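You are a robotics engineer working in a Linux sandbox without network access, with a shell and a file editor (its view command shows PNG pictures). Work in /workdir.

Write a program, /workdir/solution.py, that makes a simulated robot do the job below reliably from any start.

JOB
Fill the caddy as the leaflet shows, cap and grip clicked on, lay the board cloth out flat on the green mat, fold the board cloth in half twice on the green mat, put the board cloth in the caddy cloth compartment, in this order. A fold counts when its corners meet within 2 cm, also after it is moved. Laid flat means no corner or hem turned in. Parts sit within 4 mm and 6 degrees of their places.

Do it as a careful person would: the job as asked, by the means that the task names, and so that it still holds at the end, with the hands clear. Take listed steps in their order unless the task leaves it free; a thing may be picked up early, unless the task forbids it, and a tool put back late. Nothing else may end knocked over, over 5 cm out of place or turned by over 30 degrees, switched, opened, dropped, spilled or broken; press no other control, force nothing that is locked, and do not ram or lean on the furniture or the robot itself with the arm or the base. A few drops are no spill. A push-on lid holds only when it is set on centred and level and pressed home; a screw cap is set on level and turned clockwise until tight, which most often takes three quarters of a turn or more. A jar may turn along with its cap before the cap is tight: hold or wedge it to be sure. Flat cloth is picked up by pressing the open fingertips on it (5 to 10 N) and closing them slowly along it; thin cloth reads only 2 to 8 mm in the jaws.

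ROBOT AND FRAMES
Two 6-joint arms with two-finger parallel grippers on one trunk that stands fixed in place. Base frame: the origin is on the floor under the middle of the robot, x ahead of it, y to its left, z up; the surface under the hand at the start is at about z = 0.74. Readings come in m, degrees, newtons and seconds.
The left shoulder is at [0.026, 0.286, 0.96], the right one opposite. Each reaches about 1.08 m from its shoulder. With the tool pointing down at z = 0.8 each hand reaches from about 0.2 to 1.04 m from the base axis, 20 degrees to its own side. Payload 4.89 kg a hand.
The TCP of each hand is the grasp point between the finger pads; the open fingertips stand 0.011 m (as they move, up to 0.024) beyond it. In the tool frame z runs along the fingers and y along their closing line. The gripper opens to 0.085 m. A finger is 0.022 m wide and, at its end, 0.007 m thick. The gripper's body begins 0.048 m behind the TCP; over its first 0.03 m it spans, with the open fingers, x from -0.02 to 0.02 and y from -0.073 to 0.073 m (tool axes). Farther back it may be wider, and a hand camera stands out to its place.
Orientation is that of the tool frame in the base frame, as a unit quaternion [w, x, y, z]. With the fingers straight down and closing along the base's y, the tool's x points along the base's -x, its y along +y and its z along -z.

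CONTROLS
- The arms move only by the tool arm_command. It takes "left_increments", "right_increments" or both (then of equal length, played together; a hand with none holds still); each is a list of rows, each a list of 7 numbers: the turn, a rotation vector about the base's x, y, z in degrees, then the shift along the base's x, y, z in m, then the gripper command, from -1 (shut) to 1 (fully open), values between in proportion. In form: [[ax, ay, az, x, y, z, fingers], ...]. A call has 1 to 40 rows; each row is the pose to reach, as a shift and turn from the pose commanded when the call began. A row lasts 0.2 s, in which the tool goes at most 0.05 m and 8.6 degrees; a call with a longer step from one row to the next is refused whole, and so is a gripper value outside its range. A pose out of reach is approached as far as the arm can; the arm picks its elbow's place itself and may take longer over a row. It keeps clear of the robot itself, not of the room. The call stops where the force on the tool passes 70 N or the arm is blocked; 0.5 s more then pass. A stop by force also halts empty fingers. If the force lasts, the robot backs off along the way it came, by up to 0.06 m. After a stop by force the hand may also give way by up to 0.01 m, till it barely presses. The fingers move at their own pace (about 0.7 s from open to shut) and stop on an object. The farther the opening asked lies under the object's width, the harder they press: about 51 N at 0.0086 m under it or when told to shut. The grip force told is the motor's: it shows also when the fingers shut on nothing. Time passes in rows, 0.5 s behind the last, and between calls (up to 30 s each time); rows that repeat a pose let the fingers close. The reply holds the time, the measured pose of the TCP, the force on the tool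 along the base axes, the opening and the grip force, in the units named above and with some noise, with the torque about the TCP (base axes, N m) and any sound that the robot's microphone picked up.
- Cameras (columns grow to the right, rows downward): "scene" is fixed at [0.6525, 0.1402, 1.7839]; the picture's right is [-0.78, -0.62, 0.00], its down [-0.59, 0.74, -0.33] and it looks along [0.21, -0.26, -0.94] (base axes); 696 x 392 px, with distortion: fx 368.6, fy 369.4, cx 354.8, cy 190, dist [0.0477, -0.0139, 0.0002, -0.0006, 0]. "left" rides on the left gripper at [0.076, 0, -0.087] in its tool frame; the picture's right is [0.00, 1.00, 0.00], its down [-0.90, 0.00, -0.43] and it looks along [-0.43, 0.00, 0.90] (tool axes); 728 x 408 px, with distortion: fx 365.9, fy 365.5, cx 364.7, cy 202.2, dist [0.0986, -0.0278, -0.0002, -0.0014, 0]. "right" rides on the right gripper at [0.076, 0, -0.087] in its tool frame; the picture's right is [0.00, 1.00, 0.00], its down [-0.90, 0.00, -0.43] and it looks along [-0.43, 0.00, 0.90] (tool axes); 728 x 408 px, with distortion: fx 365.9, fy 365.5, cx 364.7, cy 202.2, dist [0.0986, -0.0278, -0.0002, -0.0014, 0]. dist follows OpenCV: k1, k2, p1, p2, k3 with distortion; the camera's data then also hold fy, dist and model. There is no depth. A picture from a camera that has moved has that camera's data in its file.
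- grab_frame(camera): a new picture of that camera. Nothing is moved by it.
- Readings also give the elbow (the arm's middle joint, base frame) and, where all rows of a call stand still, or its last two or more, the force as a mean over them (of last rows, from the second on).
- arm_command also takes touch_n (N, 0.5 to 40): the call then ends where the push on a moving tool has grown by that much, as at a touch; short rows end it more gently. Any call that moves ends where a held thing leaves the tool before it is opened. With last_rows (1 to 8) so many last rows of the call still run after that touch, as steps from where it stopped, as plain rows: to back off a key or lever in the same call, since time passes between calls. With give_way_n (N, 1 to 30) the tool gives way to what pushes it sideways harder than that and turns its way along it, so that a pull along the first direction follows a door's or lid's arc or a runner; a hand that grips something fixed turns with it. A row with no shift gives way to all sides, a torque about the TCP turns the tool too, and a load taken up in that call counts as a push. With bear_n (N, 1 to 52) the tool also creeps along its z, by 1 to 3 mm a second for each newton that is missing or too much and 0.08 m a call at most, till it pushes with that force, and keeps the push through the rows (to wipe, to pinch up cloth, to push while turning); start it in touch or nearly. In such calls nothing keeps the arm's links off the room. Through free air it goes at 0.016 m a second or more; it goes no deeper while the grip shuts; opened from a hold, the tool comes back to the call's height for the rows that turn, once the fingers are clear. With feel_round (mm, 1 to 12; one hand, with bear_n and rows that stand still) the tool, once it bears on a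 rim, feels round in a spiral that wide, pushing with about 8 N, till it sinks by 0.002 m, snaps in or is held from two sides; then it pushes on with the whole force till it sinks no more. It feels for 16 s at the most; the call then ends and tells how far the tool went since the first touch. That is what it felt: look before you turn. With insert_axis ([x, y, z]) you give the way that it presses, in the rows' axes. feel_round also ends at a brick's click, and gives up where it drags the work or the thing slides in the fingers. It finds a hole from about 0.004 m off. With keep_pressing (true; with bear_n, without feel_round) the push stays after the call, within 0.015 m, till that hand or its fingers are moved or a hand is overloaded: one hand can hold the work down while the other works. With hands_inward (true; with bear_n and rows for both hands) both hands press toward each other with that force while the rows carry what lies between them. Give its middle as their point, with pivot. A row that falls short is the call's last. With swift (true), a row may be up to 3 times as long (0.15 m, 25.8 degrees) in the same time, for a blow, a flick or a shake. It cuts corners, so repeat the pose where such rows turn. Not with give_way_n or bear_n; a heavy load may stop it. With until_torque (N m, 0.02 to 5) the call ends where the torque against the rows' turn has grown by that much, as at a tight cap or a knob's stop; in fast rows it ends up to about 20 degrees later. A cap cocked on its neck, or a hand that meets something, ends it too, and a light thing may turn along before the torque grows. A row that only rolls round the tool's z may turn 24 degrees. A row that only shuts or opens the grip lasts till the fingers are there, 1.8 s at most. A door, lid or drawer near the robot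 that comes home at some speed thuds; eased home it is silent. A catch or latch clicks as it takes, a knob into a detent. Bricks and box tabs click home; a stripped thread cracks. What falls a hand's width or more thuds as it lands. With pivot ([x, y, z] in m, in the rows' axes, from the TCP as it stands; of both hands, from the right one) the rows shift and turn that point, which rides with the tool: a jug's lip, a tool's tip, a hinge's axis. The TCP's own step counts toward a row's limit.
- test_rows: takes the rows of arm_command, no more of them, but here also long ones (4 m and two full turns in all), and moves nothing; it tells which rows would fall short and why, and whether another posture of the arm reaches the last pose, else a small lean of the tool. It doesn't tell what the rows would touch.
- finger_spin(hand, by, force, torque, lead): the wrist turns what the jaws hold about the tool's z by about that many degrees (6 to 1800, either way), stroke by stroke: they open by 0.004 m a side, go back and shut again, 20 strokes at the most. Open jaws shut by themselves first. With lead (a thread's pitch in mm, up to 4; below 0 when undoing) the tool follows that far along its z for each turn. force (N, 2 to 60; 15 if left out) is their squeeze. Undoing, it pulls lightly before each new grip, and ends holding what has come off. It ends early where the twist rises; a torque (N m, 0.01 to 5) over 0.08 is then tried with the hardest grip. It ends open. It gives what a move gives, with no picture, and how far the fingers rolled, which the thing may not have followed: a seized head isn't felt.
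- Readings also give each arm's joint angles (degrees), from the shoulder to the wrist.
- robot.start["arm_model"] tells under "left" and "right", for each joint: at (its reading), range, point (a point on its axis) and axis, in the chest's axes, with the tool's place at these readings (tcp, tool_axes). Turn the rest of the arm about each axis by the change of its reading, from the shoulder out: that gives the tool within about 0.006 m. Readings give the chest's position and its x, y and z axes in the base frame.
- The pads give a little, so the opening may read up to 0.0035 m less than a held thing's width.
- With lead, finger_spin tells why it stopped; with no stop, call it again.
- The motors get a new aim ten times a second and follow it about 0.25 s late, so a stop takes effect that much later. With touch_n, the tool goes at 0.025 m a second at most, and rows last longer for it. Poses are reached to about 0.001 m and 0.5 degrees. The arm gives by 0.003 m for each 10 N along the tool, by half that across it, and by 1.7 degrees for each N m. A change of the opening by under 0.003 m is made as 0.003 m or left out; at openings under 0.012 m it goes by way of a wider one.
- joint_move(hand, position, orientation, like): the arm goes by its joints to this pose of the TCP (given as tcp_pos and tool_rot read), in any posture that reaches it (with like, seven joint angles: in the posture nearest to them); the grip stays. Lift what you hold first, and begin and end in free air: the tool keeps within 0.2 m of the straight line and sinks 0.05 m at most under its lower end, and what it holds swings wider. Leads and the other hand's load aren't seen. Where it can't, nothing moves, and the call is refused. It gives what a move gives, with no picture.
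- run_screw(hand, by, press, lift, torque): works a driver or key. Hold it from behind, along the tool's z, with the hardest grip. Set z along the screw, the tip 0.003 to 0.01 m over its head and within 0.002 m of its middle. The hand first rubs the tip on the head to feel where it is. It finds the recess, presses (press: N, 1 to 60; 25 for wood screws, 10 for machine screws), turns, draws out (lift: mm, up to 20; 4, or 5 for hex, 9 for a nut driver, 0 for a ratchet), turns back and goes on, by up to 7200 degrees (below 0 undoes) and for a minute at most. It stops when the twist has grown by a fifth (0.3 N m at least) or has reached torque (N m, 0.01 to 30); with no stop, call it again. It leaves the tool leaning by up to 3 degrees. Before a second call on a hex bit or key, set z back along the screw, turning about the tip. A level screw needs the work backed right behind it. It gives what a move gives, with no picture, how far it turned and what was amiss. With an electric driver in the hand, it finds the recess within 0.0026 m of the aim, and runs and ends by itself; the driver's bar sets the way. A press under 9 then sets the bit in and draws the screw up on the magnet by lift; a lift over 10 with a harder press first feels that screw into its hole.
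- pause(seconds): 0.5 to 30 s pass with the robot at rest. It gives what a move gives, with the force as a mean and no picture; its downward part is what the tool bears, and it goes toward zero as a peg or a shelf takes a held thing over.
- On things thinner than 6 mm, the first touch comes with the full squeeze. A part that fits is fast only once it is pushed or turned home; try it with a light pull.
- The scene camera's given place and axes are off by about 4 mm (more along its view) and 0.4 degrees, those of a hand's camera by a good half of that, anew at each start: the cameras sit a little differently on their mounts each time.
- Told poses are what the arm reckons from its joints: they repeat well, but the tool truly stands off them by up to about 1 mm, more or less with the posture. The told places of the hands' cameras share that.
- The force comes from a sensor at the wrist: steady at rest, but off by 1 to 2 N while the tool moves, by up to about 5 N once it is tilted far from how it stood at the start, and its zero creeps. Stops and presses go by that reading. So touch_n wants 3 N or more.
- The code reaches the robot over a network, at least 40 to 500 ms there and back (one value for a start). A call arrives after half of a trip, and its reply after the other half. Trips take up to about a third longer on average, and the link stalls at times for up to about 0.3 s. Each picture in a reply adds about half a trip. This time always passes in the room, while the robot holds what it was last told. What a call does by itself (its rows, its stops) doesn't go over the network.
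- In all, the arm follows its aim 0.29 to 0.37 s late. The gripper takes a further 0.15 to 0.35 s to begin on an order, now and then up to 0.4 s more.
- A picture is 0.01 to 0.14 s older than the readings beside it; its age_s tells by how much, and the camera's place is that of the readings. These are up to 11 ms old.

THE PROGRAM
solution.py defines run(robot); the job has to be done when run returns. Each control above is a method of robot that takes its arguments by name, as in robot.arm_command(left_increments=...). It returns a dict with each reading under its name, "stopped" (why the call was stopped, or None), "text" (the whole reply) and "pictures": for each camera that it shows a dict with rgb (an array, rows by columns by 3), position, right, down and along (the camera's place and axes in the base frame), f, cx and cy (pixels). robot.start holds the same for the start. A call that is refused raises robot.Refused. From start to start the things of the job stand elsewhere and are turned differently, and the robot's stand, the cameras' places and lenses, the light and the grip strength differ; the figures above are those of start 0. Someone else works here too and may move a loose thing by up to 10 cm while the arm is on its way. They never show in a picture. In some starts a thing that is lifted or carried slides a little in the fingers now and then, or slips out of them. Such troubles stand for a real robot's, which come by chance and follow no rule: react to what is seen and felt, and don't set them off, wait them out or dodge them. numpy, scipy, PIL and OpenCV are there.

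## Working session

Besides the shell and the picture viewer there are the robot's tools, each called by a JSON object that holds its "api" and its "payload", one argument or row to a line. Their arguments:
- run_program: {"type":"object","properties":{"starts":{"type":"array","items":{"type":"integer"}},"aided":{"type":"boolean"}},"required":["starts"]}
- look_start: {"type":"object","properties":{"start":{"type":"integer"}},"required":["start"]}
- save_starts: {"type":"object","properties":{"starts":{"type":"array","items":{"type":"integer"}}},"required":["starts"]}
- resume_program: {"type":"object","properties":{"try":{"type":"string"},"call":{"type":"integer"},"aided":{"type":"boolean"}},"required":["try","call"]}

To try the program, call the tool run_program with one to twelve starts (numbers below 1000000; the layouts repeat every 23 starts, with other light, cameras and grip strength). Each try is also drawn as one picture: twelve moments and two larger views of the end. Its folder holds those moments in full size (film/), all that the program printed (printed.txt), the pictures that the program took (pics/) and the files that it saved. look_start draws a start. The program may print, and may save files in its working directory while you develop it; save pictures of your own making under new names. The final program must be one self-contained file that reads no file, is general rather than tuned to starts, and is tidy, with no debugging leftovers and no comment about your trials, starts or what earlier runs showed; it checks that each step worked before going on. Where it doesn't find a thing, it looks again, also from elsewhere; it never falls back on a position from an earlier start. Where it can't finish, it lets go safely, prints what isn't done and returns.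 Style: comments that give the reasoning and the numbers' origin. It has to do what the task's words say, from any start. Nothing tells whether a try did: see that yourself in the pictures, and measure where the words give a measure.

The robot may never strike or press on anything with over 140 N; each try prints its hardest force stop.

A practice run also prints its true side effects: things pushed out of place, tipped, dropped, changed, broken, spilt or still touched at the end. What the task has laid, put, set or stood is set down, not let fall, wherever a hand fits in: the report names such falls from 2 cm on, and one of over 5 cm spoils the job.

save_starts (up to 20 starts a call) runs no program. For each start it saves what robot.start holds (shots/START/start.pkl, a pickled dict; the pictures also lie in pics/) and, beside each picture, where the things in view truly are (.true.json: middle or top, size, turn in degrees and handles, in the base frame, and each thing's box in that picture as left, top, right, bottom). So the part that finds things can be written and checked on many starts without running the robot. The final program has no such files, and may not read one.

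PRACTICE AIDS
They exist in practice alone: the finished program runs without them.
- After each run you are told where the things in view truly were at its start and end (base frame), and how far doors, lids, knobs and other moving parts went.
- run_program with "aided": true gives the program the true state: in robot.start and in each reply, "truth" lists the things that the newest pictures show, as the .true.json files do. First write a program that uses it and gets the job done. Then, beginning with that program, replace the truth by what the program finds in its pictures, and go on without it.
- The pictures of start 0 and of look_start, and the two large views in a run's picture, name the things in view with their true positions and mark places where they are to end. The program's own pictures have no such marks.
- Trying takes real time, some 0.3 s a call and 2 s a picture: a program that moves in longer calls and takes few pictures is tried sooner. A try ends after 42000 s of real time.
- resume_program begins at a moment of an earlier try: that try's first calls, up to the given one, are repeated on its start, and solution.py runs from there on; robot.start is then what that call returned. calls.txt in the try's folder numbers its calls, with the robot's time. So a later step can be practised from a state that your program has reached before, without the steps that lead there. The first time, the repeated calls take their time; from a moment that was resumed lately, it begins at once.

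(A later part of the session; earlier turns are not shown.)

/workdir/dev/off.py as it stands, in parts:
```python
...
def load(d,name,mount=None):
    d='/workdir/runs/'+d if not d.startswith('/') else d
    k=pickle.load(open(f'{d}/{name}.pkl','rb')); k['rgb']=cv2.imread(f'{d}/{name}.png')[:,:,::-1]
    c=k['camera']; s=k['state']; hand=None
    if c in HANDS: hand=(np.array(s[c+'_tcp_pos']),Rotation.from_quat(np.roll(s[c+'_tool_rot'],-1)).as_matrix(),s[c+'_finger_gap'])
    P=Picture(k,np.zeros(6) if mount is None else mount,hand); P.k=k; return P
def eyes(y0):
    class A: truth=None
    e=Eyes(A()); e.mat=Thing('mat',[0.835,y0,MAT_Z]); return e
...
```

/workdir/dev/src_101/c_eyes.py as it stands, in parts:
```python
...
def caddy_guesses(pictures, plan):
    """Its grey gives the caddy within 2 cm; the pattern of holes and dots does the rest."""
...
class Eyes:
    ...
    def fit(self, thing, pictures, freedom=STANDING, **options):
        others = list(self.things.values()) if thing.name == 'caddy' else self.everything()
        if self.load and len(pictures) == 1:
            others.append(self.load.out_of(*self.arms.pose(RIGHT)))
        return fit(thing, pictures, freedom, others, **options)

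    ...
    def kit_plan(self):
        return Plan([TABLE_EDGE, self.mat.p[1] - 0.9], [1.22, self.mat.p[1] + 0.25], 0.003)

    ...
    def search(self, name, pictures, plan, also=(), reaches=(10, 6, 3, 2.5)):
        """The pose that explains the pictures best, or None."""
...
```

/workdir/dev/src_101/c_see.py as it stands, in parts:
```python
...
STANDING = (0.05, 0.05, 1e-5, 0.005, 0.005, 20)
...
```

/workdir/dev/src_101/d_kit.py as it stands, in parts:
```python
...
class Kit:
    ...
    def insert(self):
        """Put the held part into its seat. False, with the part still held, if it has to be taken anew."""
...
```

```bash
cd /workdir; cat src/c_see.py src/c_eyes.py | cut -c1-200
```

```text
# ---------------------------------------------------------------- pictures

def looks(colour, rgb):
    """Which pixels have this colour. They are scaled so that the bare table reads 1, 1, 1.

    On that scale the grip reads 1.1, 0.87, 0.24, the cloth 0.88, 0.46, 0.21, the bottle
    0.28, 0.69, 0.68, the mat 0.29, 0.46, 0.39, the caddy 0.72, 0.75, 0.8 and the pad 0.3.
    """
    total = rgb.sum(-1) + 0.05
    r, g, b = (rgb[..., k] / total for k in range(3))
    return {
        'yellow': lambda: (g - b > 0.15) & (g > 0.66 * r) & (r > g),
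        'orange': lambda: (r - g > 0.12) & (g - b > 0.03) & (g < 0.68 * r),
        'red': lambda: (r - g > 0.2) & (g - b < 0.06),
        'green': lambda: (g - b > 0.13) & (g - r > 0.15),
        'blue': lambda: b - np.maximum(r, g) > 0.12,
        'teal': lambda: (b - r > 0.145) & (g - r > 0.13) & (b - g < 0.08),
        'mat': lambda: (g - r > 0.07) & (b - r < 0.16) & (g - b > 0.02) & (g - b < 0.15),
        'black': lambda: (total < 1.55) & (abs(g - r) < 0.06) & (abs(b - g) < 0.06),
        'ink': lambda: total < 1.9,
        'grey': lambda: (total > 1.2) & (b - r > 0.018) & (b - r < 0.08) & (abs(2 * g - r - b) < 0.04),
    }[colour]()


def tint(colour, rgb):
    """How much of the colour there is: 0 for any grey, about 1 for the thing that has it."""
    r, g, b = np.moveaxis(rgb, -1, 0) / (rgb.sum(-1) + 0.05)
    return {'yellow': (np.minimum(r, g) - b) / 0.23, 'teal': (np.minimum(g, b) - r) / 0.2,
            'red': (r - np.maximum(g, b)) / 0.45, 'green': (g - np.maximum(r, b)) / 0.2,
            'blue': (b - np.maximum(r, g)) / 0.35, 'mat': (g - r) / 0.16}[colour]


def border(colour, inside, outside):
    """Whether a step from one colour to the next can be the border of a thing of that colour."""
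    if colour == 'mark':    # a hole or a dot, in the caddy's plain top
        return (inside.min(-1) < 0.8 * outside.min(-1)) & (outside.min(-1) > 0.7 * outside.max(-1))
    if colour == 'black':   # also against the mat, and against the caddy's shaded walls
        return (looks('ink', inside) & (inside.min(-1) > 0.7 * inside.max(-1))
                & ((outside.sum(-1) > 1.3 * inside.sum(-1)) | looks('mat', outside)))
    # Glossy sides, seen at a glance, keep only a third of their colour.
    return (tint(colour, inside) > 0.27) & (tint(colour, outside) < 0.55 * tint(colour, inside))


class Picture:
    """A camera's picture. `mount` is that camera's error: three shifts, three turns."""

    def __init__(self, data, mount, hand=None):
        self.data, self.mount = data, mount
        self.axes = np.stack([data['right'], data['down'], data['along']], 1)
        rgb = cv2.GaussianBlur(data['rgb'].astype(np.float32), (0, 0), 0.7)
        plain = rgb[rgb.min(2) > 0.7 * rgb.max(2)]
        level = plain.sum(1)
        low, high = np.percentile(level, [65, 92])
        self.rgb = rgb / np.median(plain[(level >= low) & (level <= high)], 0)
        self.size = np.array(rgb.shape[1::-1])
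        self.free = np.ones(rgb.shape[:2], np.uint8)    # not covered by the hand's own fingers
        if hand:
            p, R, gap = hand
            for side in (-1, 1):
                pad = grid([-0.012, 0.012], [gap / 2 - 0.001, gap / 2 + 0.009], [tip(gap) + 0.001, -0.02])
                link = np.vstack([grid([-0.013, 0.013], [gap / 2 - 0.001, gap / 2 + 0.019], [tip(gap) - 0.022]),
                                  grid([-0.021, 0.021], [gap / 2 - 0.008, gap / 2 + 0.02], [tip(gap) - 0.04]),
                                  grid([-0.021, 0.021], [gap / 2 - 0.02, 0.075], [-0.06])])
                for points in (pad, link):
                    self.cover(self.free, p + points * [1, side, 1] @ R.T)

    @property
    def eye(self):
        return self.data['position'] + self.axes @ self.mount[:3]

    def mirrored(self, signs):
        """The same picture, as if of a room whose axes were turned over by these signs."""
        other = copy(self)
        other.data, other.axes = dict(self.data, position=signs * self.data['position']), signs[:, None] * self.axes
        return other

    def rays(self, X, nudge=0):
        """Points in the camera's own frame."""
        mount = self.mount + nudge
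        return ((X - self.data['position']) @ self.axes - mount[:3]) @ turn(mount[3:])

    def project(self, X, nudge=0):
        d = self.rays(np.asarray(X, float), nudge)
        x, y = (d[..., k] / np.maximum(d[..., 2], 1e-3) for k in (0, 1))
        k1, k2, p1, p2, _ = self.data['dist']
        r2 = np.minimum(x * x + y * y, 2.)    # the lens's formula turns back outside the picture
        k = 1 + r2 * (k1 + r2 * k2)
        u = x * k + 2 * p1 * x * y + p2 * (r2 + 2 * np.minimum(x * x, 2))
        v = y * k + 2 * p2 * x * y + p1 * (r2 + 2 * np.minimum(y * y, 2))
        return np.stack([self.data['f'] * u + self.data['cx'],
                         self.data['fy'] * v + self.data['cy']], -1).clip(-3000, 3000)

    def cover(self, mask, X):
        cv2.fillConvexPoly(mask, cv2.convexHull(self.project(X).round().astype(np.int32)), 0)

    def sample(self, uv, image=None):
        uv = uv.astype(np.float32)
        return cv2.remap(self.rgb if image is None else image, uv[..., 0], uv[..., 1], cv2.INTER_LINEAR)

    def outline(self, thing, points, colour, reach, free):
        """Points of a convex piece's outline, their normals, and how far off the picture has them."""
        d = self.rays(thing.place(points))
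        if d[:, 2].min() < 0.02:
            return None
        flat = self.data['f'] * d[:, :2] / d[:, 2:]
        a = cv2.convexHull(flat.astype(np.float32), returnPoints=False)[:, 0]
        b = np.roll(a, -1)
        ends = np.cumsum(norm(flat[b] - flat[a]))
        along = np.arange(0.5, ends[-1], 3.)
        k = np.searchsorted(ends, along)
        share = 1 - (ends[k] - along) / norm(flat[b] - flat[a])[k]
        local = points[a[k]] + share[:, None] * (points[b[k]] - points[a[k]])
        normal = unit(flat[b] - flat[a])[k] @ [[0, -1], [1, 0]]
        uv = self.project(thing.place(local))
        shown = self.sample(uv[:, None] + normal[:, None] * [[-3], [3]], free).min(1) > 0
        clear = local[:, 2] >= max(thing.sunk, thing.shape.foot if thing.shape and thing.R[2, 2] > 0.99 else -1)
        for low, high in thing.shape.printed if thing.shape else ():
            clear &= (local[:, 2] < low) | (local[:, 2] > high)
        shown &= clear
        if not shown.any():
            return None
        local, normal, uv = local[shown], normal[shown], uv[shown]
        t = np.arange(-reach - 2, reach + 2.1, 0.5)
        rgb = self.sample(uv[:, None] + normal[:, None] * t[:, None])
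        step = norm(rgb[:, 6:-2] - rgb[:, 2:-6])
        t = t[4:-4]
        score = step * border(colour, rgb[:, :-8], rgb[:, 8:]) * np.exp(-0.5 * (t / reach) ** 2)
        # The edge lies at the middle of the steepest stretch.
        near = abs(t - t[score.argmax(1)][:, None]) < 1.6
        weight = near * np.maximum(step - 0.5 * (step * near).max(1, keepdims=True), 0) + 1e-9
        offset = (weight * t).sum(1) / weight.sum(1)
        found = score.max(1) > 0.015
        if colour == 'black':   # a line of shadow is dark as well, but only for a pixel or two
            found &= border(colour, *self.sample(uv[:, None] + normal[:, None] * (offset[:, None] + [-6, 2])[..., None]).swapaxes(0, 1))
        return local, normal, np.where(found, offset, np.nan), shown.sum() / clear.sum()


# How far a fit may move a thing from its first guess: three shifts, three turns.
STANDING = (0.05, 0.05, 1e-5, 0.005, 0.005, 20)
LYING = (0.05, 0.05, 0.003, 0.5, 0.5, 20)           # on the table, the mat or the caddy's floor
ANY_WAY = (0.05, 0.05, 0.02, 20, 20, 20)
IN_HAND = (0.0003, 0.0003, 0.01, 0.2, 0.2, 0.2)     # what slides, slides down


def fit(thing, pictures, freedom, others=(), reaches=(8, 5, 3, 2.5), calibrate=False):
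    """Move a thing until its outline lies on the pictures' edges.

    `others` may hide it. With `calibrate` the camera's mount is fitted too. The result has
    `match`, the share of its outline in view that lies on an edge, and `views`, the sum over
    the pictures and its pieces of the share that is in view.
    """
    frees = []
    for picture in pictures:
        frees.append(picture.free.copy())
        for other in [*others, *thing.carried()]:
            if other.hides(thing, picture.eye):
                picture.cover(frees[-1], other.place(other.shape.outline))
        for bottle in (other for other in [thing, *others] if other.name == 'bottle'):
            picture.cover(frees[-1], bottle.place(BOTTLE_NECK))
    # The mounts are off by some 2.5 mm and 0.25 degrees.
    sigma = np.array([*freedom, *([0.003] * 3 + [0.3] * 3 if calibrate else [])])
    nudges = np.diag(np.tile([1e-4] * 3 + [0.05] * 3, len(sigma) // 6))
    total = np.zeros(len(sigma))
    for reach in reaches:
        slopes, offsets, views = [], [], []
        for picture, free in zip(pictures, frees):
            found = [picture.outline(thing, points, colour, reach, free) for points, colour in thing.pieces()]
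            found = [f for f in found if f is not None]
            if found:
                local, normal, offset = (np.concatenate([f[k] for f in found]) for k in range(3))
                uv = picture.project(thing.place(local))
                slopes.append(np.stack([
                    ((picture.project(thing.moved(n[:6]).place(local), n[6:] if calibrate else 0) - uv)
                     * normal).sum(1) / n.sum() for n in nudges], 1))
                offsets.append(offset)
                views.append(sum(f[3] for f in found))
        if not offsets:
            return thing.rated(0, 0)
        J, r = np.vstack(slopes), np.concatenate(offsets)
        count, J, r = len(r), J[~np.isnan(r)], r[~np.isnan(r)]
        step = np.zeros(len(sigma))
        for scale in np.array([1, 0.5, 0.3, 0.3]) * reach:
            weight = 0.5 / (1 + ((r - J @ step) / scale) ** 2) ** 2
            step = np.linalg.solve(J.T * weight @ J + np.diag(sigma ** -2.),
                                   J.T @ (weight * r) - total / sigma ** 2)
        thing, total = thing.moved(step[:6]), total + step
        if calibrate:
            pictures[0].mount += step[6:]
    # Shadows add some 0.7 mm to the picture's own blur, and the dark gap round the seated pad 2 mm.
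    blur = 0.002 if thing.name == 'pad' and thing.sunk > 0 else 0.0007
    slack = 0.55 * reach + blur * pictures[-1].data['f'] / norm(thing.p - pictures[-1].eye)
    return thing.rated(np.sum(abs(r - J @ step) < slack) / count, sum(views))


class Plan:
    """A grid over the table, on which pictures are laid as seen from straight above."""

    def __init__(self, low, high, cell):
        self.low, self.cell = np.array(low[:2], float), cell
        xs, ys = (np.arange(low[k], high[k], cell) for k in (0, 1))
        self.xy = grid(xs, ys).reshape(len(xs), len(ys), 2)

    def where(self, picture, z):
        return picture.project(np.dstack([self.xy, np.full(self.xy.shape[:2], z)]))

    def votes(self, pictures, colour, z):
        """For each cell, the share of the pictures that has the colour at this height."""
        yes, shown = 0, 0
        for picture in pictures:
            uv = self.where(picture, z)
            free = picture.sample(uv, picture.free) > 0
            yes, shown = yes + (looks(colour, picture.sample(uv)) & free), shown + 1. * free
        return (yes / np.maximum(shown, 1)).astype(np.float32)

    def read(self, image, xy):
        """The image's values at these places."""
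        index = np.clip(((xy - self.low) / self.cell).round().astype(int), 0, np.array(image.shape) - 1)
        return image[index[..., 0], index[..., 1]]

    def blur(self, image, width):
        return cv2.GaussianBlur(np.float32(image), (0, 0), width / self.cell)

    def disc(self, radius):
        size = 2 * round(radius / self.cell) + 1
        return cv2.getStructuringElement(cv2.MORPH_ELLIPSE, (size, size))

    def peaks(self, score, count, apart):
        top = (score == cv2.dilate(score, self.disc(apart))) & (score > 0.3 * score.max()) & (score > 0)
        return self.xy[top][np.argsort(-score[top])[:count]]

    def patches(self, mask, least, bridge):
        """The cells of each patch of at least that area, the largest first. Gaps are bridged."""
        mask = cv2.morphologyEx(np.uint8(mask), cv2.MORPH_CLOSE, self.disc(bridge / 2))
        _, labels, stats, _ = cv2.connectedComponentsWithStats(mask)
        areas = stats[1:, cv2.CC_STAT_AREA] * self.cell ** 2
        return [self.xy[labels == k + 1] for k in np.argsort(-areas) if areas[k] >= least]


def rectangle(xy):
    """The middle of the smallest rectangle round these points, and its long side's bearing."""
    corners = cv2.boxPoints(cv2.minAreaRect(xy.astype(np.float32)))
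    return corners.mean(0), bearing(max(corners[1:3] - corners[:2], key=norm))
# ---------------------------------------------------------------- finding things

PARK = {LEFT: (np.array([0.55, 0.55, 1.02]), tool()), RIGHT: (np.array([0.55, -0.45, 1.02]), tool())}
TABLE_EDGE = 0.585
FOUND = 0.6     # true outlines match to 0.75 or more, wrong ones to 0.5 at the most


def sight(hand, target, spin, distance):
    """The pose whose camera looks at the target from as nearly above as the arm can reach."""
    away = unit((target - BASE[hand]) * [1, 1, 0])
    for slant in range(0, 51, 5):
        swing = turn(slant * np.cross(away, UP))
        R = swing @ tool(spin, -20)     # the target shows above the fingers
        p = target + distance * swing @ UP - R @ CAMERA
        if in_reach(hand, p, R):
            break
    return p, R


def caddy_guesses(pictures, plan):
    """Its grey gives the caddy within 2 cm; the pattern of holes and dots does the rest."""
    grey = plan.votes(pictures, 'grey', TABLE + CADDY_TOP)
    smooth = plan.blur(grey, 0.002)
    marks = np.array([mark.mean(0)[:2] for mark in CADDY_MARKS])
    between = np.vstack([marks[:8] + [0.018, 0], marks[:4] + [0, 0.016],
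                         ring(0.026, 0, *BOTTLE_HOLE[:2], count=8)[:, :2]])
    shifts = np.arange(-0.024, 0.025, 0.003)
    for patch in plan.patches(grey > 0.5, 0.02, 0.025)[:2]:
        middle, along = rectangle(patch)
        for yaw in (along - 90, along + 90):
            poses = grid(shifts, shifts, np.arange(-9, 10, 1.5)) + [*middle, yaw]
            turned = rz(poses[:, 2])[:, :2, :2].transpose(0, 2, 1)
            score = (plan.read(smooth, poses[:, None, :2] + between @ turned).mean(1)
                     - plan.read(smooth, poses[:, None, :2] + marks @ turned).mean(1))
            for pose in poses[np.argsort(-score)[[0, 5, 20]]]:
                yield Thing('caddy', at(pose, TABLE + 0.001), rz(pose[2]))  # partly on the 2 mm mat


def box_guesses(name, pictures, plan):
    shape = SHAPES[name]
    mask = np.uint8(plan.votes(pictures, shape.colour, TABLE + shape.height) > 0.5)
    mask = cv2.morphologyEx(mask, cv2.MORPH_OPEN, plan.disc(0.012))   # no thin dark walls and shadows
    for patch in plan.patches(mask, 0.3 * shape.width * shape.length, 0.012)[:5]:
        middle, along = rectangle(patch)
        yield Thing(name, at(middle, TABLE), rz(along))


def round_guesses(name, pictures, plan):
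    """Rough poses for a round part, standing or lying, from where the pictures have its colour."""
    shape = SHAPES[name]
    radius, half = shape.width / 2, shape.outline[:, 2].max() / 2
    # Pictures from different sides agree on the colour only where the part stands.
    votes = np.mean([plan.votes(pictures, shape.colour, TABLE + z) for z in shape.plain], 0)
    for xy in plan.peaks(plan.blur(votes, 0.6 * radius) - plan.blur(votes, 2 * radius), 6, 0.008):
        yield (Thing(name, at(xy, TABLE + RACK_FLOOR), sunk=RACK_TOP - 0.003) if name in PENS
               else Thing(name, at(xy, TABLE)))
    # Lying, it has its colour at both ends, whatever is printed between them, and not around.
    votes = plan.votes(pictures, shape.colour, TABLE + radius)
    cells, yaws = np.arange(-26, 27) * plan.cell, np.arange(0, 180, 5)
    scores = []
    for yaw in yaws:
        along, aside = abs(grid(cells, cells) @ rz(yaw)[:2, :2]).T.reshape(2, len(cells), -1)
        beyond = np.maximum(along - half, aside - radius)
        ends, around = (beyond < 0) & (along > half - 0.03), (beyond > 0) & (beyond < 0.008)
        scores.append(cv2.filter2D(votes, -1, ends / ends.sum() - around / around.sum()))
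    for xy in plan.peaks(np.max(scores, 0), 4, 0.015):
        R = rz(yaws[plan.read(np.argmax(scores, 0), xy)]) @ ry(90)
        yield Thing(name, at(xy, TABLE + radius) - R[:, 2] * half, R)


def right_way_round(part, pictures):
    """A fallen part's outline fits either way round; a detail at one end tells which."""
    length = part.shape.outline[:, 2].max()
    other = fit(part.posed(part.place([0, 0, length]), part.R @ rx(180)), pictures, LYING, reaches=(12, 8, 5, 3))

    def evidence(thing, picture):
        def colours(z, by=0):
            return picture.sample(picture.project(thing.place(ring(0.003, z, count=8)) + by)[None])

        if part.name in PENS:
            return max(colours(PEN_BAND + z, 0.007 * UP).min() for z in (-0.003, 0, 0.003))
        # Seen end on, the cap's mouth is darker than its top, and the bottle's foot than its neck.
        facing = max(unit(thing.p - picture.eye) @ thing.R[:, 2], 0)
        return facing * ({'cap': 0.4, 'bottle': 0.7}[part.name] - colours(-0.3 * facing * part.shape.width).mean())

    dbg('  round', [[round(float(evidence(t, p)), 2) for p in pictures] for t in (part, other)])  #DBG
    return max(part, other, key=lambda thing: sum(evidence(thing, picture) for picture in pictures))


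class Eyes:
    """Keeps track of where things are. The kit is seen with the right hand's camera."""

    def __init__(self, arms):
        self.arms = arms
        self.mounts = {camera: np.zeros(6) for camera in (*HANDS, 'scene')}
        self.things = {}    # the caddy and the loose parts
        self.load = None    # what the right hand holds, in the tool's frame
        self.fixed = np.empty((0, 4))   # balls for the pens' rack and the leaflet
        self.mat = self.dots = None

    def snap(self, camera):
        arms = self.arms
        hand = (*arms.pose(camera), arms.opening(camera)) if camera in HANDS else None
        return Picture(arms.picture(camera), self.mounts[camera], hand)

    def look(self, hand, target, spin, distance):
        self.arms.travel(hand, sight(hand, target, spin, distance))
        return self.snap(hand)

    def around(self, hand, target, distance, spins=(-70, 0, 70), aside=0.):
        """Pictures of a spot from several sides, beginning with the side that is nearest."""
        if posture(hand, *self.arms.pose(hand))[1] * posture(hand, *sight(hand, target, spins[-1], distance))[1] > 0:
            spins = spins[::-1]
        return [self.look(hand, target + at(aside * heading(spin), 0), spin, distance) for spin in spins]

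    def everything(self, *skip):
        things = list(self.things.values())
        if 'caddy' in self.things:
            things += self.things['caddy'].carried()
        return [thing for thing in things if thing.name not in skip]

    def obstacles(self, *skip):
        return np.vstack([self.fixed, *(thing.balls() for thing in self.everything(*skip))])

    def fit(self, thing, pictures, freedom=STANDING, **options):
        others = list(self.things.values()) if thing.name == 'caddy' else self.everything()
        if self.load and len(pictures) == 1:
            others.append(self.load.out_of(*self.arms.pose(RIGHT)))
        return fit(thing, pictures, freedom, others, **options)

    def on_mat(self, p, margin):
        return (abs((p - self.mat.p) @ self.mat.R)[..., :2] < MAT_HALF + margin).all(-1)

    # ---- searching

    def kit_plan(self):
        return Plan([TABLE_EDGE, self.mat.p[1] - 0.9], [1.22, self.mat.p[1] + 0.25], 0.003)

    def sweep(self):
        """Overlapping pictures of the table from the mat's middle to its right end."""
        return [self.look(RIGHT, np.array([0.87, self.mat.p[1] + y, TABLE]), spin, 0.39) for y, spin in
                [(-0.68, 90), (-0.5, 90), (-0.32, 90), (-0.14, 90), (-0.14, -90), (-0.42, -90)]]

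    def search(self, name, pictures, plan, also=(), reaches=(10, 6, 3, 2.5)):
        """The pose that explains the pictures best, or None."""
        if name == 'caddy':
            contents = self.things[name].contents if name in self.things else ()
            guesses = [Thing(name, guess.p, guess.R, contents=contents) for guess in caddy_guesses(pictures, plan)]
        else:
            taken = [thing.balls() for thing in self.everything(name, 'caddy')]
            guesses = (box_guesses if SHAPES[name].length else round_guesses)(name, pictures, plan)
            guesses = [guess for guess in guesses
                       if all(room_between(guess.balls(), balls) > -0.012 for balls in taken)] + [*also]

        def worth(thing):
            return thing.match * min(thing.views / 1.2, 1) ** 0.5

        fits = sorted((self.fit(guess, pictures, STANDING if guess.upright else LYING, reaches=reaches)
                       for guess in guesses), key=worth)
        if fits and name != 'caddy' and worth(fits[-1]) < 0.8:     # it may lean on something
            # On the caddy's wall, that lifts its middle by 0.02 and tips it by 20 degrees.
            leaning = [self.fit(guess.moved(np.array([0, 0, 0.02 * abs(way), *(20 * way * guess.across)])),
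                                pictures, ANY_WAY, reaches=(14, 10, 6, 4, 3, 2.5))
                       for guess in fits[-3:] for way in (0, -1, 1)]
            fits += [thing for thing in sorted(leaning, key=worth) if worth(thing) > worth(fits[-1]) + 0.12]
        dbg('  search', name, ['%.2f/%.1f' % (f.match, f.views) for f in fits[::-1][:4]], fits[-1].p if fits else None, fits[-1].R[2, 2] if fits else None)  #DBG
        if not fits or worth(fits[-1]) < FOUND:
            return None
        return fits[-1]

    def find(self, name, also=()):
        """Look for a thing where it was, then all over the kit's side of the table."""
        found = None
        if name in self.things:
            spot = self.things[name].place([0, 0.1, 0] if name == 'caddy' else [0, 0, 0])
            pictures = self.around(RIGHT, at(spot, TABLE + 0.02), 0.36, aside=0.06)
            found = self.search(name, pictures, self.kit_plan(), also)
        found = found or self.search(name, self.sweep(), self.kit_plan(), also)
        if not found:
            raise Trouble(f'the {name} is nowhere to be seen')
        if not found.upright:
            # It is looked at once more from close by, and toward each end; not from where the leaflet stands.
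            axis, middle = np.cross(found.across, UP), found.middle
            pictures = self.around(RIGHT, middle, 0.33, aside=0.06) + [
                self.look(RIGHT, spot, wrap(bearing(found.across), 180), 0.33)
                for spot in (middle - 0.17 * axis, middle + 0.17 * axis) if spot[0] < 1.05]
            found = self.search(name, pictures, self.kit_plan(), [found]) or found
            if found.lying and not found.shape.length:
                found = right_way_round(found, pictures)
        self.things[name] = found
        self.audit(name)  #DBG
        return found

    def check(self, name, picture, if_hidden=True):
        """Whether the picture has a thing about where it was; if so, its place is brought up to date."""
        before = self.things[name]
        now = self.fit(before, [picture], reaches=(10, 6, 3, 2.5))
        dbg('  check', name, 'match %.2f views %.2f' % (now.match, now.views), ((now.p - before.p) * 1000).round(1), '%.1f' % wrap(now.yaw - before.yaw))  #DBG
        if now.views < (2.5 if name == 'caddy' else 0.3):
            return if_hidden
        if now.match >= FOUND:
            self.things[name] = now
        self.audit(name)  #DBG
        return now.match >= FOUND

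    def audit(self, name, thing=None, tag='audit'):  #DBG
        thing = thing or self.things[name]; key = {'caddy': 'caddy', 'pad': 'pad', 'grip': 'grip', 'bottle': 'bottle', 'cap': 'cap'}.get(name, 'pen')  #DBG
        c = thing.place([0, 0, 0.018 if name == 'caddy' else 0.0115 if name == 'pad' else thing.shape.height / 2])  #DBG
        t = min((t for t in self.arms.truth or () if t['name'].endswith(key) and 'centre' in t), key=lambda t: norm(t['centre'] - c), default=None)  #DBG
        if t: e = c - t['centre']; dbg('   ', tag, name, 'err', (e * 1000).round(1), 'tilt', t['tilt'], 'yaw %.1f' % wrap(thing.yaw - t['yaw'], 180) if key in ('caddy', 'pad', 'grip') else '', 'BAD' i

    # ---- the first look
    # The scene camera may stand so low, or so far aside, that little is seen by it.

    def find_mat(self):
        plan = Plan([TABLE_EDGE, -0.6], [1.2, 0.8], 0.003)
        for y in (0.15, 0.4, -0.05):
            picture = self.look(LEFT, np.array([0.85, y, TABLE]), 0, 0.5)
            for patch in plan.patches(plan.votes([picture], 'mat', MAT_Z) > 0.5, 0.02, 0.01)[:1]:
                # The caddy may hide much of its right side, so the guess goes by the left and far edges.
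                corner = np.percentile(patch, 99.5, axis=0)
                self.mat = fit(Thing('mat', at(corner - MAT_HALF, MAT_Z)), [picture], STANDING, reaches=(14, 8, 5, 3))
                dbg('first mat', self.mat.p, self.mat.yaw, self.mat.match, corner - MAT_HALF)  #DBG
                return
        raise Trouble('the mat is nowhere to be seen')

    def find_leaflet(self):
        """Its print gives the line on which the leaflet stands; from there it leans back by 35 degrees."""
        picture = self.look(RIGHT, self.mat.p + [0.22, -0.2, 0], 0, 0.48)
        plan = Plan(self.mat.p[:2] + [MAT_HALF[0] + 0.01, -0.7], [1.3, self.mat.p[1] + 0.4], 0.004)
        for thing in self.everything():
            balls = thing.balls()[:, None]
            picture.cover(picture.free, np.vstack(balls[..., :3] + (balls[..., 3:] + 0.015) * ring(1, 0, count=8)))
        ink = plan.votes([picture], 'ink', TABLE)
        for patch in plan.patches(cv2.dilate(ink, plan.disc(0.035)), 0.03, 0.01)[:1]:
            xy = patch[plan.read(ink, patch) > 0]
            # Of the lines that touch the print from in front, the foot is the nearest to its middle.
            R = min(rz(np.arange(-20, 21)), key=lambda R: -np.percentile((xy - xy.mean(0)) @ R[:2, 0], 1))
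            depth, along = (xy @ R[:2, :2]).T
            foot = np.percentile(depth, 1) - 0.015
            span = along[depth < foot + 0.11]
            y, z = grid(np.arange(span.min() - 0.02, span.max() + 0.03, 0.03), np.arange(0.01, 0.27, 0.03)).T
            centres = np.c_[foot + 0.02 + 0.7 * z, y, TABLE + z] @ R.T
            self.fixed = np.vstack([self.fixed, np.c_[centres, np.full(len(z), 0.02)]])

    def read_dots(self, pictures):
        """Which pen goes into which hole."""
        spots = self.things['caddy'].place(DOTS)[None]
        votes = np.array([sum(looks(SHAPES[pen].colour, picture.sample(picture.project(spots)))[0]
                              & (picture.sample(picture.project(spots), picture.free)[0] > 0)
                              for picture in pictures) for pen in PENS])
        self.dots = [PENS[k] for k in linear_sum_assignment(-votes.T)[1]]

    def survey(self):
        self.arms.travel(RIGHT, PARK[RIGHT])
        self.find_mat()
        self.arms.travel(LEFT, PARK[LEFT])
        pictures, plan = self.sweep(), self.kit_plan()
        caddy = self.search('caddy', pictures, plan, reaches=(10, 6, 5)) or self.find('caddy')
        # Close-ups of the holes from three sides tell how the camera sits on its mount.
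        pictures += self.around(RIGHT, caddy.place([0, 0.11, CADDY_TOP]), 0.25, (-90, 0, 90))
        self.things['caddy'] = fit(caddy, pictures, STANDING, reaches=(8, 5, 3, 2.5, 2.5), calibrate=True)
        self.read_dots(pictures)
        # Things of a colour of their own come first; they then rule out wrong guesses for the others.
        parts = ('grip', *PENS[1:], 'pad', 'bottle', PENS[0], 'cap')
        for name in parts:
            found = self.search(name, pictures, plan)
            if found:
                self.things[name] = found
        for name in parts:
            self.things[name] = self.fit(self.things[name], pictures) if name in self.things else self.find(name)
        feet = np.array([self.things[pen].p[:2] for pen in PENS])
        middle, along = rectangle(feet)
        reach = norm(feet - middle).max() + 0.009
        rack = [[*(middle + t * heading(along)), TABLE + 0.015, 0.019] for t in np.linspace(-reach, reach, 13)]
        self.fixed = np.array(rack)
        self.find_leaflet()
```

```bash
cd /workdir; cat dev/off.py; cat dev/pics.py; head -40 runs/101_start150/log.txt; ls runs/101_start150 | head -50; ls shots | tr '\n' ' '
```

```text
import sys,glob,re,pickle,cv2,numpy as np
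sys.path.insert(0,'/workdir'); import solution; from solution import *
def load(d,name,mount=None):
    d='/workdir/runs/'+d if not d.startswith('/') else d
    k=pickle.load(open(f'{d}/{name}.pkl','rb')); k['rgb']=cv2.imread(f'{d}/{name}.png')[:,:,::-1]
    c=k['camera']; s=k['state']; hand=None
    if c in HANDS: hand=(np.array(s[c+'_tcp_pos']),Rotation.from_quat(np.roll(s[c+'_tool_rot'],-1)).as_matrix(),s[c+'_finger_gap'])
    P=Picture(k,np.zeros(6) if mount is None else mount,hand); P.k=k; return P
def eyes(y0):
    class A: truth=None
    e=Eyes(A()); e.mat=Thing('mat',[0.835,y0,MAT_Z]); return e
solution.dbg=lambda *a,**k: print(*a)
import sys,cv2,glob,numpy as np
# pics.py run_start cols width n n n...
d,n,w=sys.argv[1],int(sys.argv[2]),int(sys.argv[3]); ims=[]
for k in sys.argv[4:]:
    if '_start' in k: d=k; continue
    f=glob.glob('/workdir/runs/%s/v%03d_*.png'%(d,int(k)))[0]; im=cv2.resize(cv2.imread(f),(w,w*408//728),interpolation=cv2.INTER_AREA)
    cv2.putText(im,k,(3,14),0,0.5,(255,255,0),1); ims.append(im)
while len(ims)%n: ims.append(ims[0]*0)
cv2.imwrite('/workdir/dev/a.png',np.vstack([np.hstack(ims[k:k+n]) for k in range(0,len(ims),n)]))
  pic v001_left 4.0000
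first mat [0.8401 0.0571 0.742 ] 0.1131 0.4159 [0.837 0.055]
  pic v002_right 12.6000
  pic v003_right 14.6000
  pic v004_right 17.5000
  pic v005_right 19.7000
  pic v006_right 28.0000
  pic v007_right 30.6000
  search caddy ['0.53/34.9', '0.53/34.9', '0.53/34.9', '0.15/23.0'] [ 0.8503 -0.1526  0.741 ] 1.0000
  pic v008_right 39.2000
  pic v009_right 41.2000
  pic v010_right 43.3000
  pic v011_right 45.5000
  pic v012_right 52.8000
  pic v013_right 55.4000
  search caddy ['0.58/34.8', '0.58/34.8', '0.58/34.8', '0.14/24.6'] [ 0.8545 -0.1625  0.741 ] 1.0000
calls.txt
film
film.png
log.txt
pics
printed.txt
solution.py
v001_left.pkl
v001_left.png
v002_right.pkl
v002_right.png
v003_right.pkl
v003_right.png
v004_right.pkl
v004_right.png
v005_right.pkl
v005_right.png
v006_right.pkl
v006_right.png
v007_right.pkl
v007_right.png
v008_right.pkl
v008_right.png
v009_right.pkl
v009_right.png
v010_right.pkl
v010_right.png
v011_right.pkl
v011_right.png
v012_right.pkl
v012_right.png
v013_right.pkl
v013_right.png
0 1 10 11 12 13 14 15 16 17 18 19 2 20 21 22 3 4 5 6 7 8 9 
```

```bash
cd /workdir; python3 dev/pics.py 101_start150 2 600 4 5 6 7; cat > /tmp/t.py <<'E'
import sys; sys.path.insert(0,'/workdir/dev')
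from off import *
P=[load('101_start150','v%03d_right'%k) for k in range(2,8)]
for t in P[3].k['truth']:
    if 'caddy' in t['name']: print(t['centre'],t['yaw'])
e=eyes(0.058)
c=e.search('caddy',P,e.kit_plan(),reaches=(10,6,5))
g=list(caddy_guesses(P,e.kit_plan()))
m=np.zeros(6)
for p in P: p.mount=m
for q in g:
    m[:]=0
    f=fit(q,P,STANDING,reaches=(10,8,6,5),calibrate=True); print(f.p,f.yaw,f.match,m)
E
python3 /tmp/t.py; grep -h "search caddy" runs/09*/log.txt runs/10*/log.txt | awk '{print $3}' | sort | head -20 | tr '\n' ' '
```

```text
[0.853, -0.157, 0.76] 156.0
['0.53/34.9', ['0.58/34.8', ['0.62/35.9', ['0.63/31.2', ['0.65/32.1', ['0.69/25.7', ['0.71/21.2', ['0.71/33.3', ['0.72/22.2', ['0.72/27.9', ['0.72/28.6', ['0.73/23.2', ['0.73/23.4', ['0.73/26.6', ['0.74/26.8', ['0.74/35.1', ['0.76/28.0', ['0.77/34.8', ['0.79/29.1', ['0.81/36.1', Traceback (most recent call last):
  File "/tmp/t.py", line 5, in <module>
    if 'caddy' in t['name']: print(t['centre'],t['yaw'])
                                   ~^^^^^^^^^^
KeyError: 'centre'
```

View /workdir/dev/a.png

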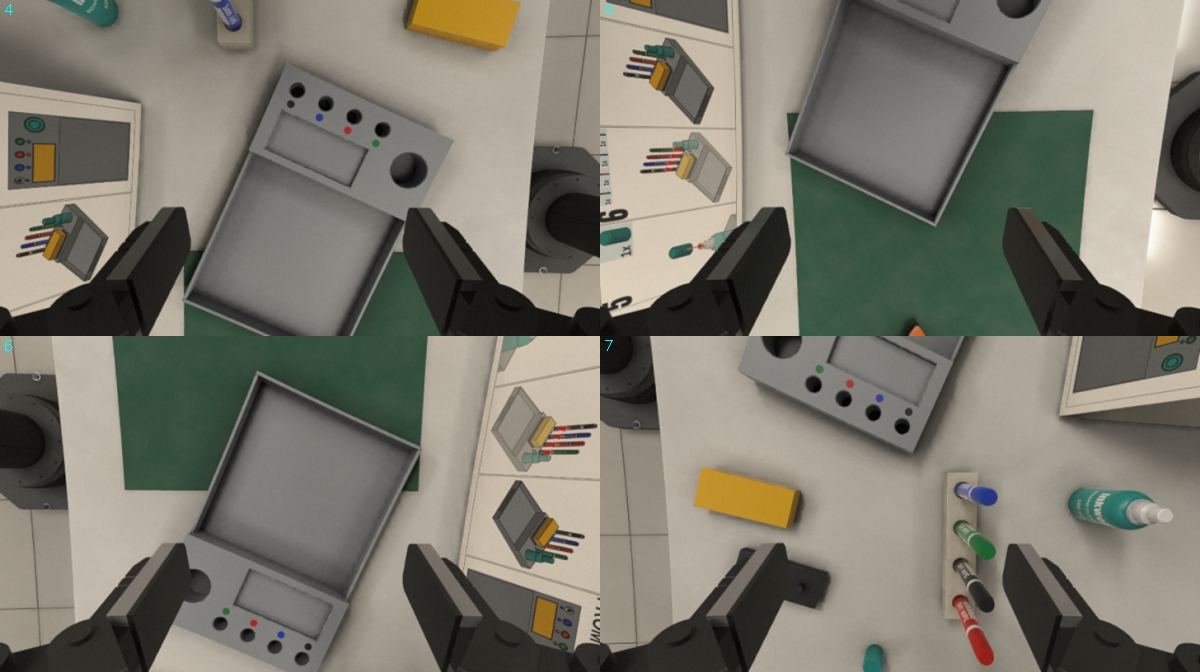

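```bash
cd /workdir; sed -i "s/if 'caddy' in t\['name'\]/if 'kit caddy' == t['name']/" /tmp/t.py; python3 /tmp/t.py; cat src/d_kit.py | sed -n 1,330p
```

```text
[0.853, -0.157, 0.76] 156.0
  search caddy ['0.60/34.8', '0.59/34.8', '0.53/34.9', '0.10/25.9'] [ 0.8545 -0.1623  0.741 ] 0.9999999999946775
[ 0.8404 -0.1714  0.741 ] -9.233211584013521 0.05543237250554324 [-0.0028  0.0001 -0.0016 -0.1049 -0.1424 -0.206 ]
[ 0.841 -0.169  0.741] -9.526719993650833 0.06040268456375839 [-0.0034  0.0015 -0.0008 -0.1548 -0.1885 -0.1815]
[ 0.7991 -0.2008  0.741 ] -32.45672870213502 0.09915611814345991 [ 0.002   0.0018 -0.0015 -0.2362  0.1911 -0.2753]
[ 0.852  -0.1576  0.741 ] 155.95597340042627 1.0 [ 0.0022  0.0033  0.0006 -0.2227 -0.0126 -0.2146]
[ 0.852  -0.1576  0.741 ] 155.95563240879824 1.0 [ 0.0022  0.0033  0.0006 -0.2229 -0.0127 -0.2145]
[ 0.852  -0.1576  0.741 ] 155.95593667242 1.0 [ 0.0022  0.0033  0.0006 -0.223  -0.0127 -0.2147]
# ---------------------------------------------------------------- filling the caddy

CLEAR_Z = TABLE + 0.155   # the pens, tallest on the table, reach up 0.14
UNDER = {'grip': 'pad', 'cap': 'bottle'}    # what clicks onto what
AMPLE = 0.012             # room beyond this is not worth a more awkward pose


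def choose(hand, P, R, cost, gap, balls, load=None, between=np.empty((0, 4))):
    """The best of these hand poses, and a straight way from it up above everything.

    `load` is a held Thing in the tool's frame, `between` the balls of what is to come between
    the jaws. Returns (index, way up, room) or None.
    """
    index = np.flatnonzero(in_reach(hand, P, R) & (lowest(P, R, gap) > TABLE + 0.0015))
    if not len(index):
        return None
    balls = balls[norm(balls[:, :2] - P[:, :2].mean(0)) < 0.3]
    index = index[np.argsort(cost[index])][:4000]
    room = np.concatenate([clearance(hand, P[part], R[part], gap, balls)
                           for part in np.array_split(index, len(index) // 400 + 1)])

    def price(k, room):
        return cost[k] + 8000 * np.maximum(AMPLE - room, 0)

    best = None
    slants = grid([0, -0.015, -0.035, -0.06, -0.1], [0, -0.03, 0.03, -0.08, 0.08])
    shares = np.linspace(0.12, 1, 8)
    for j in np.argsort(price(index, room))[:40]:
        k = index[j]
        if best and price(k, room[j]) >= best[0]:
            break
        carried = np.empty((0, 4))
        if load is not None:
            carried = load.out_of(P[k], R[k]).balls()
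        bottom = min([lowest(P[k], R[k], gap), *(carried[:, 2] - carried[:, 3])])
        for slant in slants:
            way = at(slant, max(CLEAR_Z - bottom, 0.03))
            path, same = P[k] + shares[:, None] * way, np.repeat(R[k][None], len(shares), 0)
            if not in_reach(hand, path, same).all():
                continue
            free = min(room[j], clearance(hand, path, same, gap, balls).min(),
                       clearance(hand, path, same, gap, between).min() * 2)
            if load is not None:
                free = min(free, *(0.006 + room_between(carried + [*(share * way), 0], balls)
                                   for share in shares[1:]))
            total = price(k, free) + 60 * norm(slant)
            if best is None or total < best[0]:
                best = (total, k, way, free)
    return best[1:] if best else None


def clamped(part):
    """A part, in the tool's frame, once the closing jaws have brought it round and centred it."""
    closing, axis = np.array([0., 1., 0.]), part.R[:, 2]
    side = part.R[:, 1] * part.R[1, 1] if part.shape.length else closing - axis * axis[1]
    part = part.out_of(np.zeros(3), Rotation.align_vectors([closing], [unit(side)])[0].as_matrix())
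    return part.posed(part.p - part.middle[1] * closing, part.R)


class Slipped(Exception):
    """The part is no longer in the jaws."""


class Kit:
    """Puts the parts into the caddy with the right hand."""

    def __init__(self, arms, eyes):
        self.arms, self.eyes = arms, eyes
        self.things = eyes.things

    def travel(self, pose, gap):
        """Go to a pose above everything, from another such pose."""
        self.arms.gap[RIGHT] = gap
        self.arms.travel(RIGHT, pose)

    def carry(self, *poses, **options):
        """Move with the load, and make sure that it is still there."""
        arms, load = self.arms, self.eyes.load
        done = arms.move(RIGHT, *poses, **options)
        self.things[load.name] = load.out_of(*arms.pose(RIGHT))
        # The jaws are asked to go 7 mm under its width, and only get there without it.
        if arms.opening(RIGHT) < load.shape.width - 0.005 or 'left the tool' in arms.last['text']:
            raise Slipped
        return done

    def rise(self):
        """Open a little, and go straight up until the hand is above everything."""
        arms = self.arms
        self.eyes.load = None
        arms.grip({RIGHT: min(arms.gap[RIGHT] + 0.017, OPEN)}, hold=1)
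        p, R = arms.pose(RIGHT)
        found = choose(RIGHT, p[None], R[None], np.zeros(1), arms.gap[RIGHT], self.eyes.fixed)
        arms.move(RIGHT, (p + (found[1] if found else [-0.05, 0, 0.15]), R), step=0.03)

    def unload(self):
        """Lower what is still held onto a free spot, however it sits in the jaws."""
        arms, load = self.arms, self.eyes.load
        if load:
            p, spot = arms.pos(RIGHT), self.free_spot(load.name)
            high = max(p[2], CLEAR_Z + 0.1)
            arms.move(RIGHT, (at(p, high), None), (at(spot, high), None), (spot + 0.14 * UP, None))
            arms.move(RIGHT, (spot, None), touch_n=3)
        self.rise()

    # ---- taking

    def grasps(self, part):
        """Hand poses that take a part, their costs, the opening, and which hold it squarely."""
        shape = part.shape
        if shape.length:
            spin, lean, roll, flip, off = grid(
                np.arange(-30, 31, 6), np.arange(-54, 55, 3), [0, -8, 8], [0, 180], [0, 0.02, -0.02, 0.035, -0.035]).T
            cost, square = abs(spin) + 0.3 * abs(lean), spin == 0
        elif part.upright:
            spin, lean, roll, flip, off = grid(
                np.arange(-180, 180, 5), np.arange(0, 61, 3), [0, -8, 8, -16, 16], [0, 180], [0]).T
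            cost, square = 0.3 * lean, True
        else:
            # What has fallen over is best taken aslant from its top, so that the hand can stand it up.
            spin, lean, roll, flip, off = grid(
                np.arange(-180, 180, 6), np.arange(12, 151, 6), np.arange(-32, 33, 8), [0, 180],
                [0, -0.25 * shape.height, -0.5 * shape.height] if shape.grip_z else [0]).T
            cost, square = 0.3 * abs(lean - 42), (lean <= 60) & bool(shape.grip_z)
        gap = shape.width + (0.014 if part.upright and not shape.length else 0.022)
        square = square & (roll == 0) & (off == 0)
        R = tool(spin, lean, roll) @ rz(flip)
        # The pads' middle, 5 mm beyond the TCP, goes on the part's axis.
        P = -0.005 * R[:, :, 2] * [1, 1, 0]
        if shape.grip_z:
            P[:, 2] = shape.grip_z + off
        elif part.lying:
            P[:, 2] = shape.height / 2 - 0.015 * R[:, 2, 2]
        else:
            # Low parts are held by their upper part, so that the fingers clear their seat.
            slope = tip(shape.width) * R[:, 2, 2] - 0.011 * abs(R[:, 2, 0])
            P[:, 2] = np.where(square & (abs(lean) < 25), 0.0065, 0.003) - slope + gap / 2 * abs(R[:, 2, 1])
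            P[:, 0] += off
        P, R = part.place(P), part.R @ R
        fine = R[:, 2, 2] < -0.45
        if not part.upright:
            # The fingers are drawn back till they clear the table; their tips still have to pass its axis.
            floor = max(part.place(shape.outline)[:, 2].min(), TABLE)
            low = np.minimum(lowest(P, R, shape.width), lowest(P, R, gap))
            back = np.maximum(floor + 0.002 - low, 0) / np.maximum(-R[:, 2, 2], 0.1)
            P, fine = P - back[:, None] * R[:, :, 2], fine & (back < tip(shape.width) - 0.006)
            cost = cost + 100 * abs(R[:, 2, 1])
        cost = cost + abs(roll) + 300 * abs(off) + 15 * ~square + 0.02 * abs(posture(RIGHT, P, R)[1])
        return P[fine], R[fine], cost[fine], gap, square[fine]

    def plan_take(self, part):
        """The hand's pose and opening, its way up, the room it has, and if it holds squarely."""
        P, R, cost, gap, square = self.grasps(part)
        if part.name in PENS:
            cost = cost + 30 * (R[:, 2, 2] < -0.97)   # a lean of 14 degrees reaches every hole
        balls = self.eyes.obstacles(part.name)
        found = choose(RIGHT, P, R, cost, gap, balls, between=part.balls())
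        if found is None:
            return None
        k = found[0]
        found = choose(RIGHT, P[[k]], R[[k]], cost[[k]], gap, balls, part.into(P[k], R[k]), part.balls()) or found
        return P[k], R[k], gap, found[1], found[2], square[k]

    def approach(self, name):
        """Bring the open hand to just above a part, looking twice that it is still there."""
        arms, eyes = self.arms, self.eyes
        for _ in range(5):
            part = self.things[name]
            plan = self.plan_take(part)
            if plan is None or plan[4] < 0.001:
                raise Trouble(f'there is no room to take the {name}')
            p, R, gap, way, room, square = plan
            dbg('take', name, part.p, 'lean %.0f' % np.degrees(np.arccos(-R[2, 2])), 'roll %.0f' % posture(RIGHT, p, R)[1], way, room, square)  #DBG
            self.travel((p + way, R), gap)
            grasp = (p - part.middle, R)
            for share in (0.3, None):
                seen = eyes.check(name, eyes.snap(RIGHT))
                now = self.things[name]
                if not seen or norm(now.p - part.p) > 0.006:
                    break
                swing = rz(wrap(now.yaw - part.yaw) if part.shape.length else 0)
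                p, R = now.middle + swing @ grasp[0], swing @ grasp[1]
                if share is None:
                    return p, R, way, square
                arms.move(RIGHT, (p + share * way, R), step=0.035, hold=1)
            dbg('MOVED', name, seen, loud=True)  #DBG
            arms.move(RIGHT, (p + way, R))
            if not seen:
                eyes.find(name)
        raise Trouble(f'the {name} does not keep still')

    def take(self, name):
        """Grip a part and lift it clear. True if it sits squarely in the jaws."""
        arms = self.arms
        p, R, way, square = self.approach(name)
        part = self.things[name]
        arms.move(RIGHT, (p + 0.02 * unit(way), R), step=0.03)
        arms.move(RIGHT, (p, R), touch_n=6)
        dbg('  at', arms.pos(RIGHT) - p, arms.force(RIGHT))  #DBG
        if norm(arms.pos(RIGHT) - p) > 0.004:
            raise Slipped   # a finger has landed on something
        arms.grip({RIGHT: part.shape.width - 0.007}, rows=2, hold=2)
        dbg('  held', arms.opening(RIGHT), arms.last['right_grasp_force'], arms.force(RIGHT), arms.pos(RIGHT) - p)  #DBG
        p, R = arms.pose(RIGHT)
        self.eyes.load = clamped(Thing(name, part.p, part.R).into(p, R))
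        if abs(arms.opening(RIGHT) - part.shape.width + 0.001) > 0.004:
            raise Slipped
        first = 0.032 if part.sunk > 0.02 else 0.004    # straight up out of a hole
        self.carry((p + first * UP, R), (p + way, R), step=0.03)
        return square

    def check_load(self, picture):
        """Allow for a part that has slid down in the jaws."""
        pose = self.arms.pose(RIGHT)
        held = self.eyes.load.out_of(*pose)
        now = max((fit(held.moved(np.array([0, 0, -slid, 0, 0, 0])), [picture], IN_HAND)
                   for slid in (0, 0.004, 0.009)), key=lambda thing: round(thing.match, 1))
        dbg('  load', held.name, 'match %.2f views %.2f' % (now.match, now.views), ((now.p - held.p) * 1000).round(1))  #DBG
        self.eyes.audit(held.name, held, 'inhand')  #DBG
        if now.match >= FOUND and abs(now.p[2] - held.p[2]) > 0.003:
            self.eyes.load = now.into(*pose)

    # ---- putting

    def plan_put(self, goal, skip=()):
        """The hand pose that holds the load at its goal, and the way down to it."""
        load = self.eyes.load
        turns = np.array([0., 180.]) if load.shape.length else np.arange(0., 360., 5)
        R = goal.R @ rz(turns) @ load.R.T
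        P = goal.p - R @ load.p
        cost = 0.05 * abs(posture(RIGHT, P, R)[1] - posture(RIGHT, *self.arms.pose(RIGHT))[1]) + 100 * abs(R[:, 2, 1])
        gap = load.shape.width + 0.01
        # Fingertips that stand out beyond a lying part leave it the last centimetre to sink.
        P[:, 2] += (TABLE + 0.002 - lowest(P, R, gap)).clip(0, 0.02 if goal.lying else 0.004)
        found = choose(RIGHT, P, R, cost, gap, self.eyes.obstacles(load.name, *skip), load)
        if found is None or found[2] < 0.002 or R[found[0], 2, 2] > -0.3:
            return None
        return P[found[0]], R[found[0]], found[1]

    def let_go(self, way):
        arms = self.arms
        arms.grip({RIGHT: self.eyes.load.shape.width + 0.01}, hold=1)
        self.eyes.load = None
        p = arms.pos(RIGHT)
        arms.move(RIGHT, (p + 0.015 * UP, None), (p + way, None), step=0.03, hold=1)

    def free_spot(self, name):
        spots = grid(np.arange(0.66, 0.87, 0.02), self.eyes.mat.p[1] - np.arange(0.2, 0.8, 0.02), [TABLE])
        balls = self.eyes.obstacles(name)
        free = (norm(spots[:, None, :2] - balls[:, :2]) - balls[:, 3]).min(1)
        caddy = self.things['caddy']
        free[(abs((spots - caddy.p) @ caddy.R)[:, :2] < CADDY_HALF).all(1)] = 0
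        free[self.eyes.on_mat(spots, 0.07)] = 0
        return spots[np.argmax(np.minimum(free, 0.13) - 0.05 * norm(spots - [0.78, -0.4, TABLE]))]

    def set_down(self):
        """Put the held part on a free spot nearby, to take it again more squarely.

        If the hand cannot stand it up, it lays it down with its top toward the robot, or to one side.
        """
        load = self.eyes.load
        name, spot, half = load.name, self.free_spot(load.name), load.shape.height / 2
        goals = [Thing(name, spot, rz(load.out_of(*self.arms.pose(RIGHT)).yaw))]
        if not load.shape.length:
            goals += [Thing(name, spot + load.shape.width / 2 * UP - half * R[:, 2], R)
                      for R in rz([180, 135, -135, 90, -90]) @ ry(90)]
        for goal in goals:
            if plan := self.plan_put(goal):
                break
        else:
            raise Trouble(f'there is no room to set the {name} down')
        p, R, way = plan
        self.carry((p + way, R))
        self.carry((p + 0.03 * UP, R), step=0.035)
        self.carry((p - 0.01 * UP, R), touch_n=3)
        dbg('  set down', load.name, goal.p, goal.R[:, 2], self.arms.pos(RIGHT) - p)  #DBG
        self.let_go(way)
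        self.things[name] = goal

    def seat(self, name):
        """Where a part belongs, and how deep it sinks on its way there."""
        caddy = self.things['caddy']
        level = rz(caddy.yaw)
        if name in UNDER:
            under = next(thing for thing in caddy.carried() if thing.name == UNDER[name])
            height, depth = (0.0145, 0.009) if name == 'grip' else (0.091, 0.025)
            return Thing(name, under.p + height * UP, rz(under.yaw)), depth
        spot = (RECESS if name == 'pad' else BOTTLE_HOLE if name == 'bottle'
                else PEN_HOLES[self.eyes.dots.index(name)])
        depth = CADDY_TOP - spot[2]
        return Thing(name, caddy.place(at(spot, CADDY_TOP)) - depth * UP, level, sunk=depth + 0.002), depth

    def press(self):
        """Bear straight down, harder and harder, until a snap is heard; it may take 45 N."""
        arms = self.arms
        for force in (20, 36, 52):
            if not self.snapped():
                arms.send({RIGHT: [arms.pose(RIGHT)] * 6}, bear_n=force, insert_axis=DOWN)
                dbg('  press', force, arms.pos(RIGHT), arms.force(RIGHT), arms.opening(RIGHT))  #DBG

    def snapped(self):
        """A part snaps as it goes home, and pops if it is pulled off again."""
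        return self.arms.heard.rfind('snap') > self.arms.heard.rfind('pop')

    def press_on_top(self, name):
        """Press a part home with the shut fingertips, for want of a snap while it was held."""
        arms, part = self.arms, self.things[name]
        R = arms.rot(RIGHT)
        p = part.place([0, 0, part.shape.height]) - tip(0) * R[:, 2]
        self.travel((at(p, max(p[2] + 0.03, arms.pos(RIGHT)[2])), R), 0)
        arms.move(RIGHT, (p + 0.015 * UP, R))
        arms.move(RIGHT, (p - 0.006 * UP, R), touch_n=6)
        self.press()
        arms.travel(RIGHT, (at(p, CLEAR_Z + 0.03), R))
        arms.grip({RIGHT: OPEN})

    def hover(self):
        """Bring the held part over its seat, looking twice that the caddy is still there.

        Returns the hand's orientation and its way back up, or None if it cannot get there.
        """
        eyes, name = self.eyes, self.eyes.load.name
        skip = ('caddy', UNDER.get(name))
        for _ in range(4):
            plan = self.plan_put(self.seat(name)[0], skip)
            if plan is None:
                return None
            p, R, way = plan
            dbg('put', name, p, 'roll %.0f' % posture(RIGHT, p, R)[1], way)  #DBG
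            caddy = self.things['caddy']
            aside = -0.04 * caddy.R[:, 1] if eyes.load.shape.length else 0   # a box would hide the holes
```

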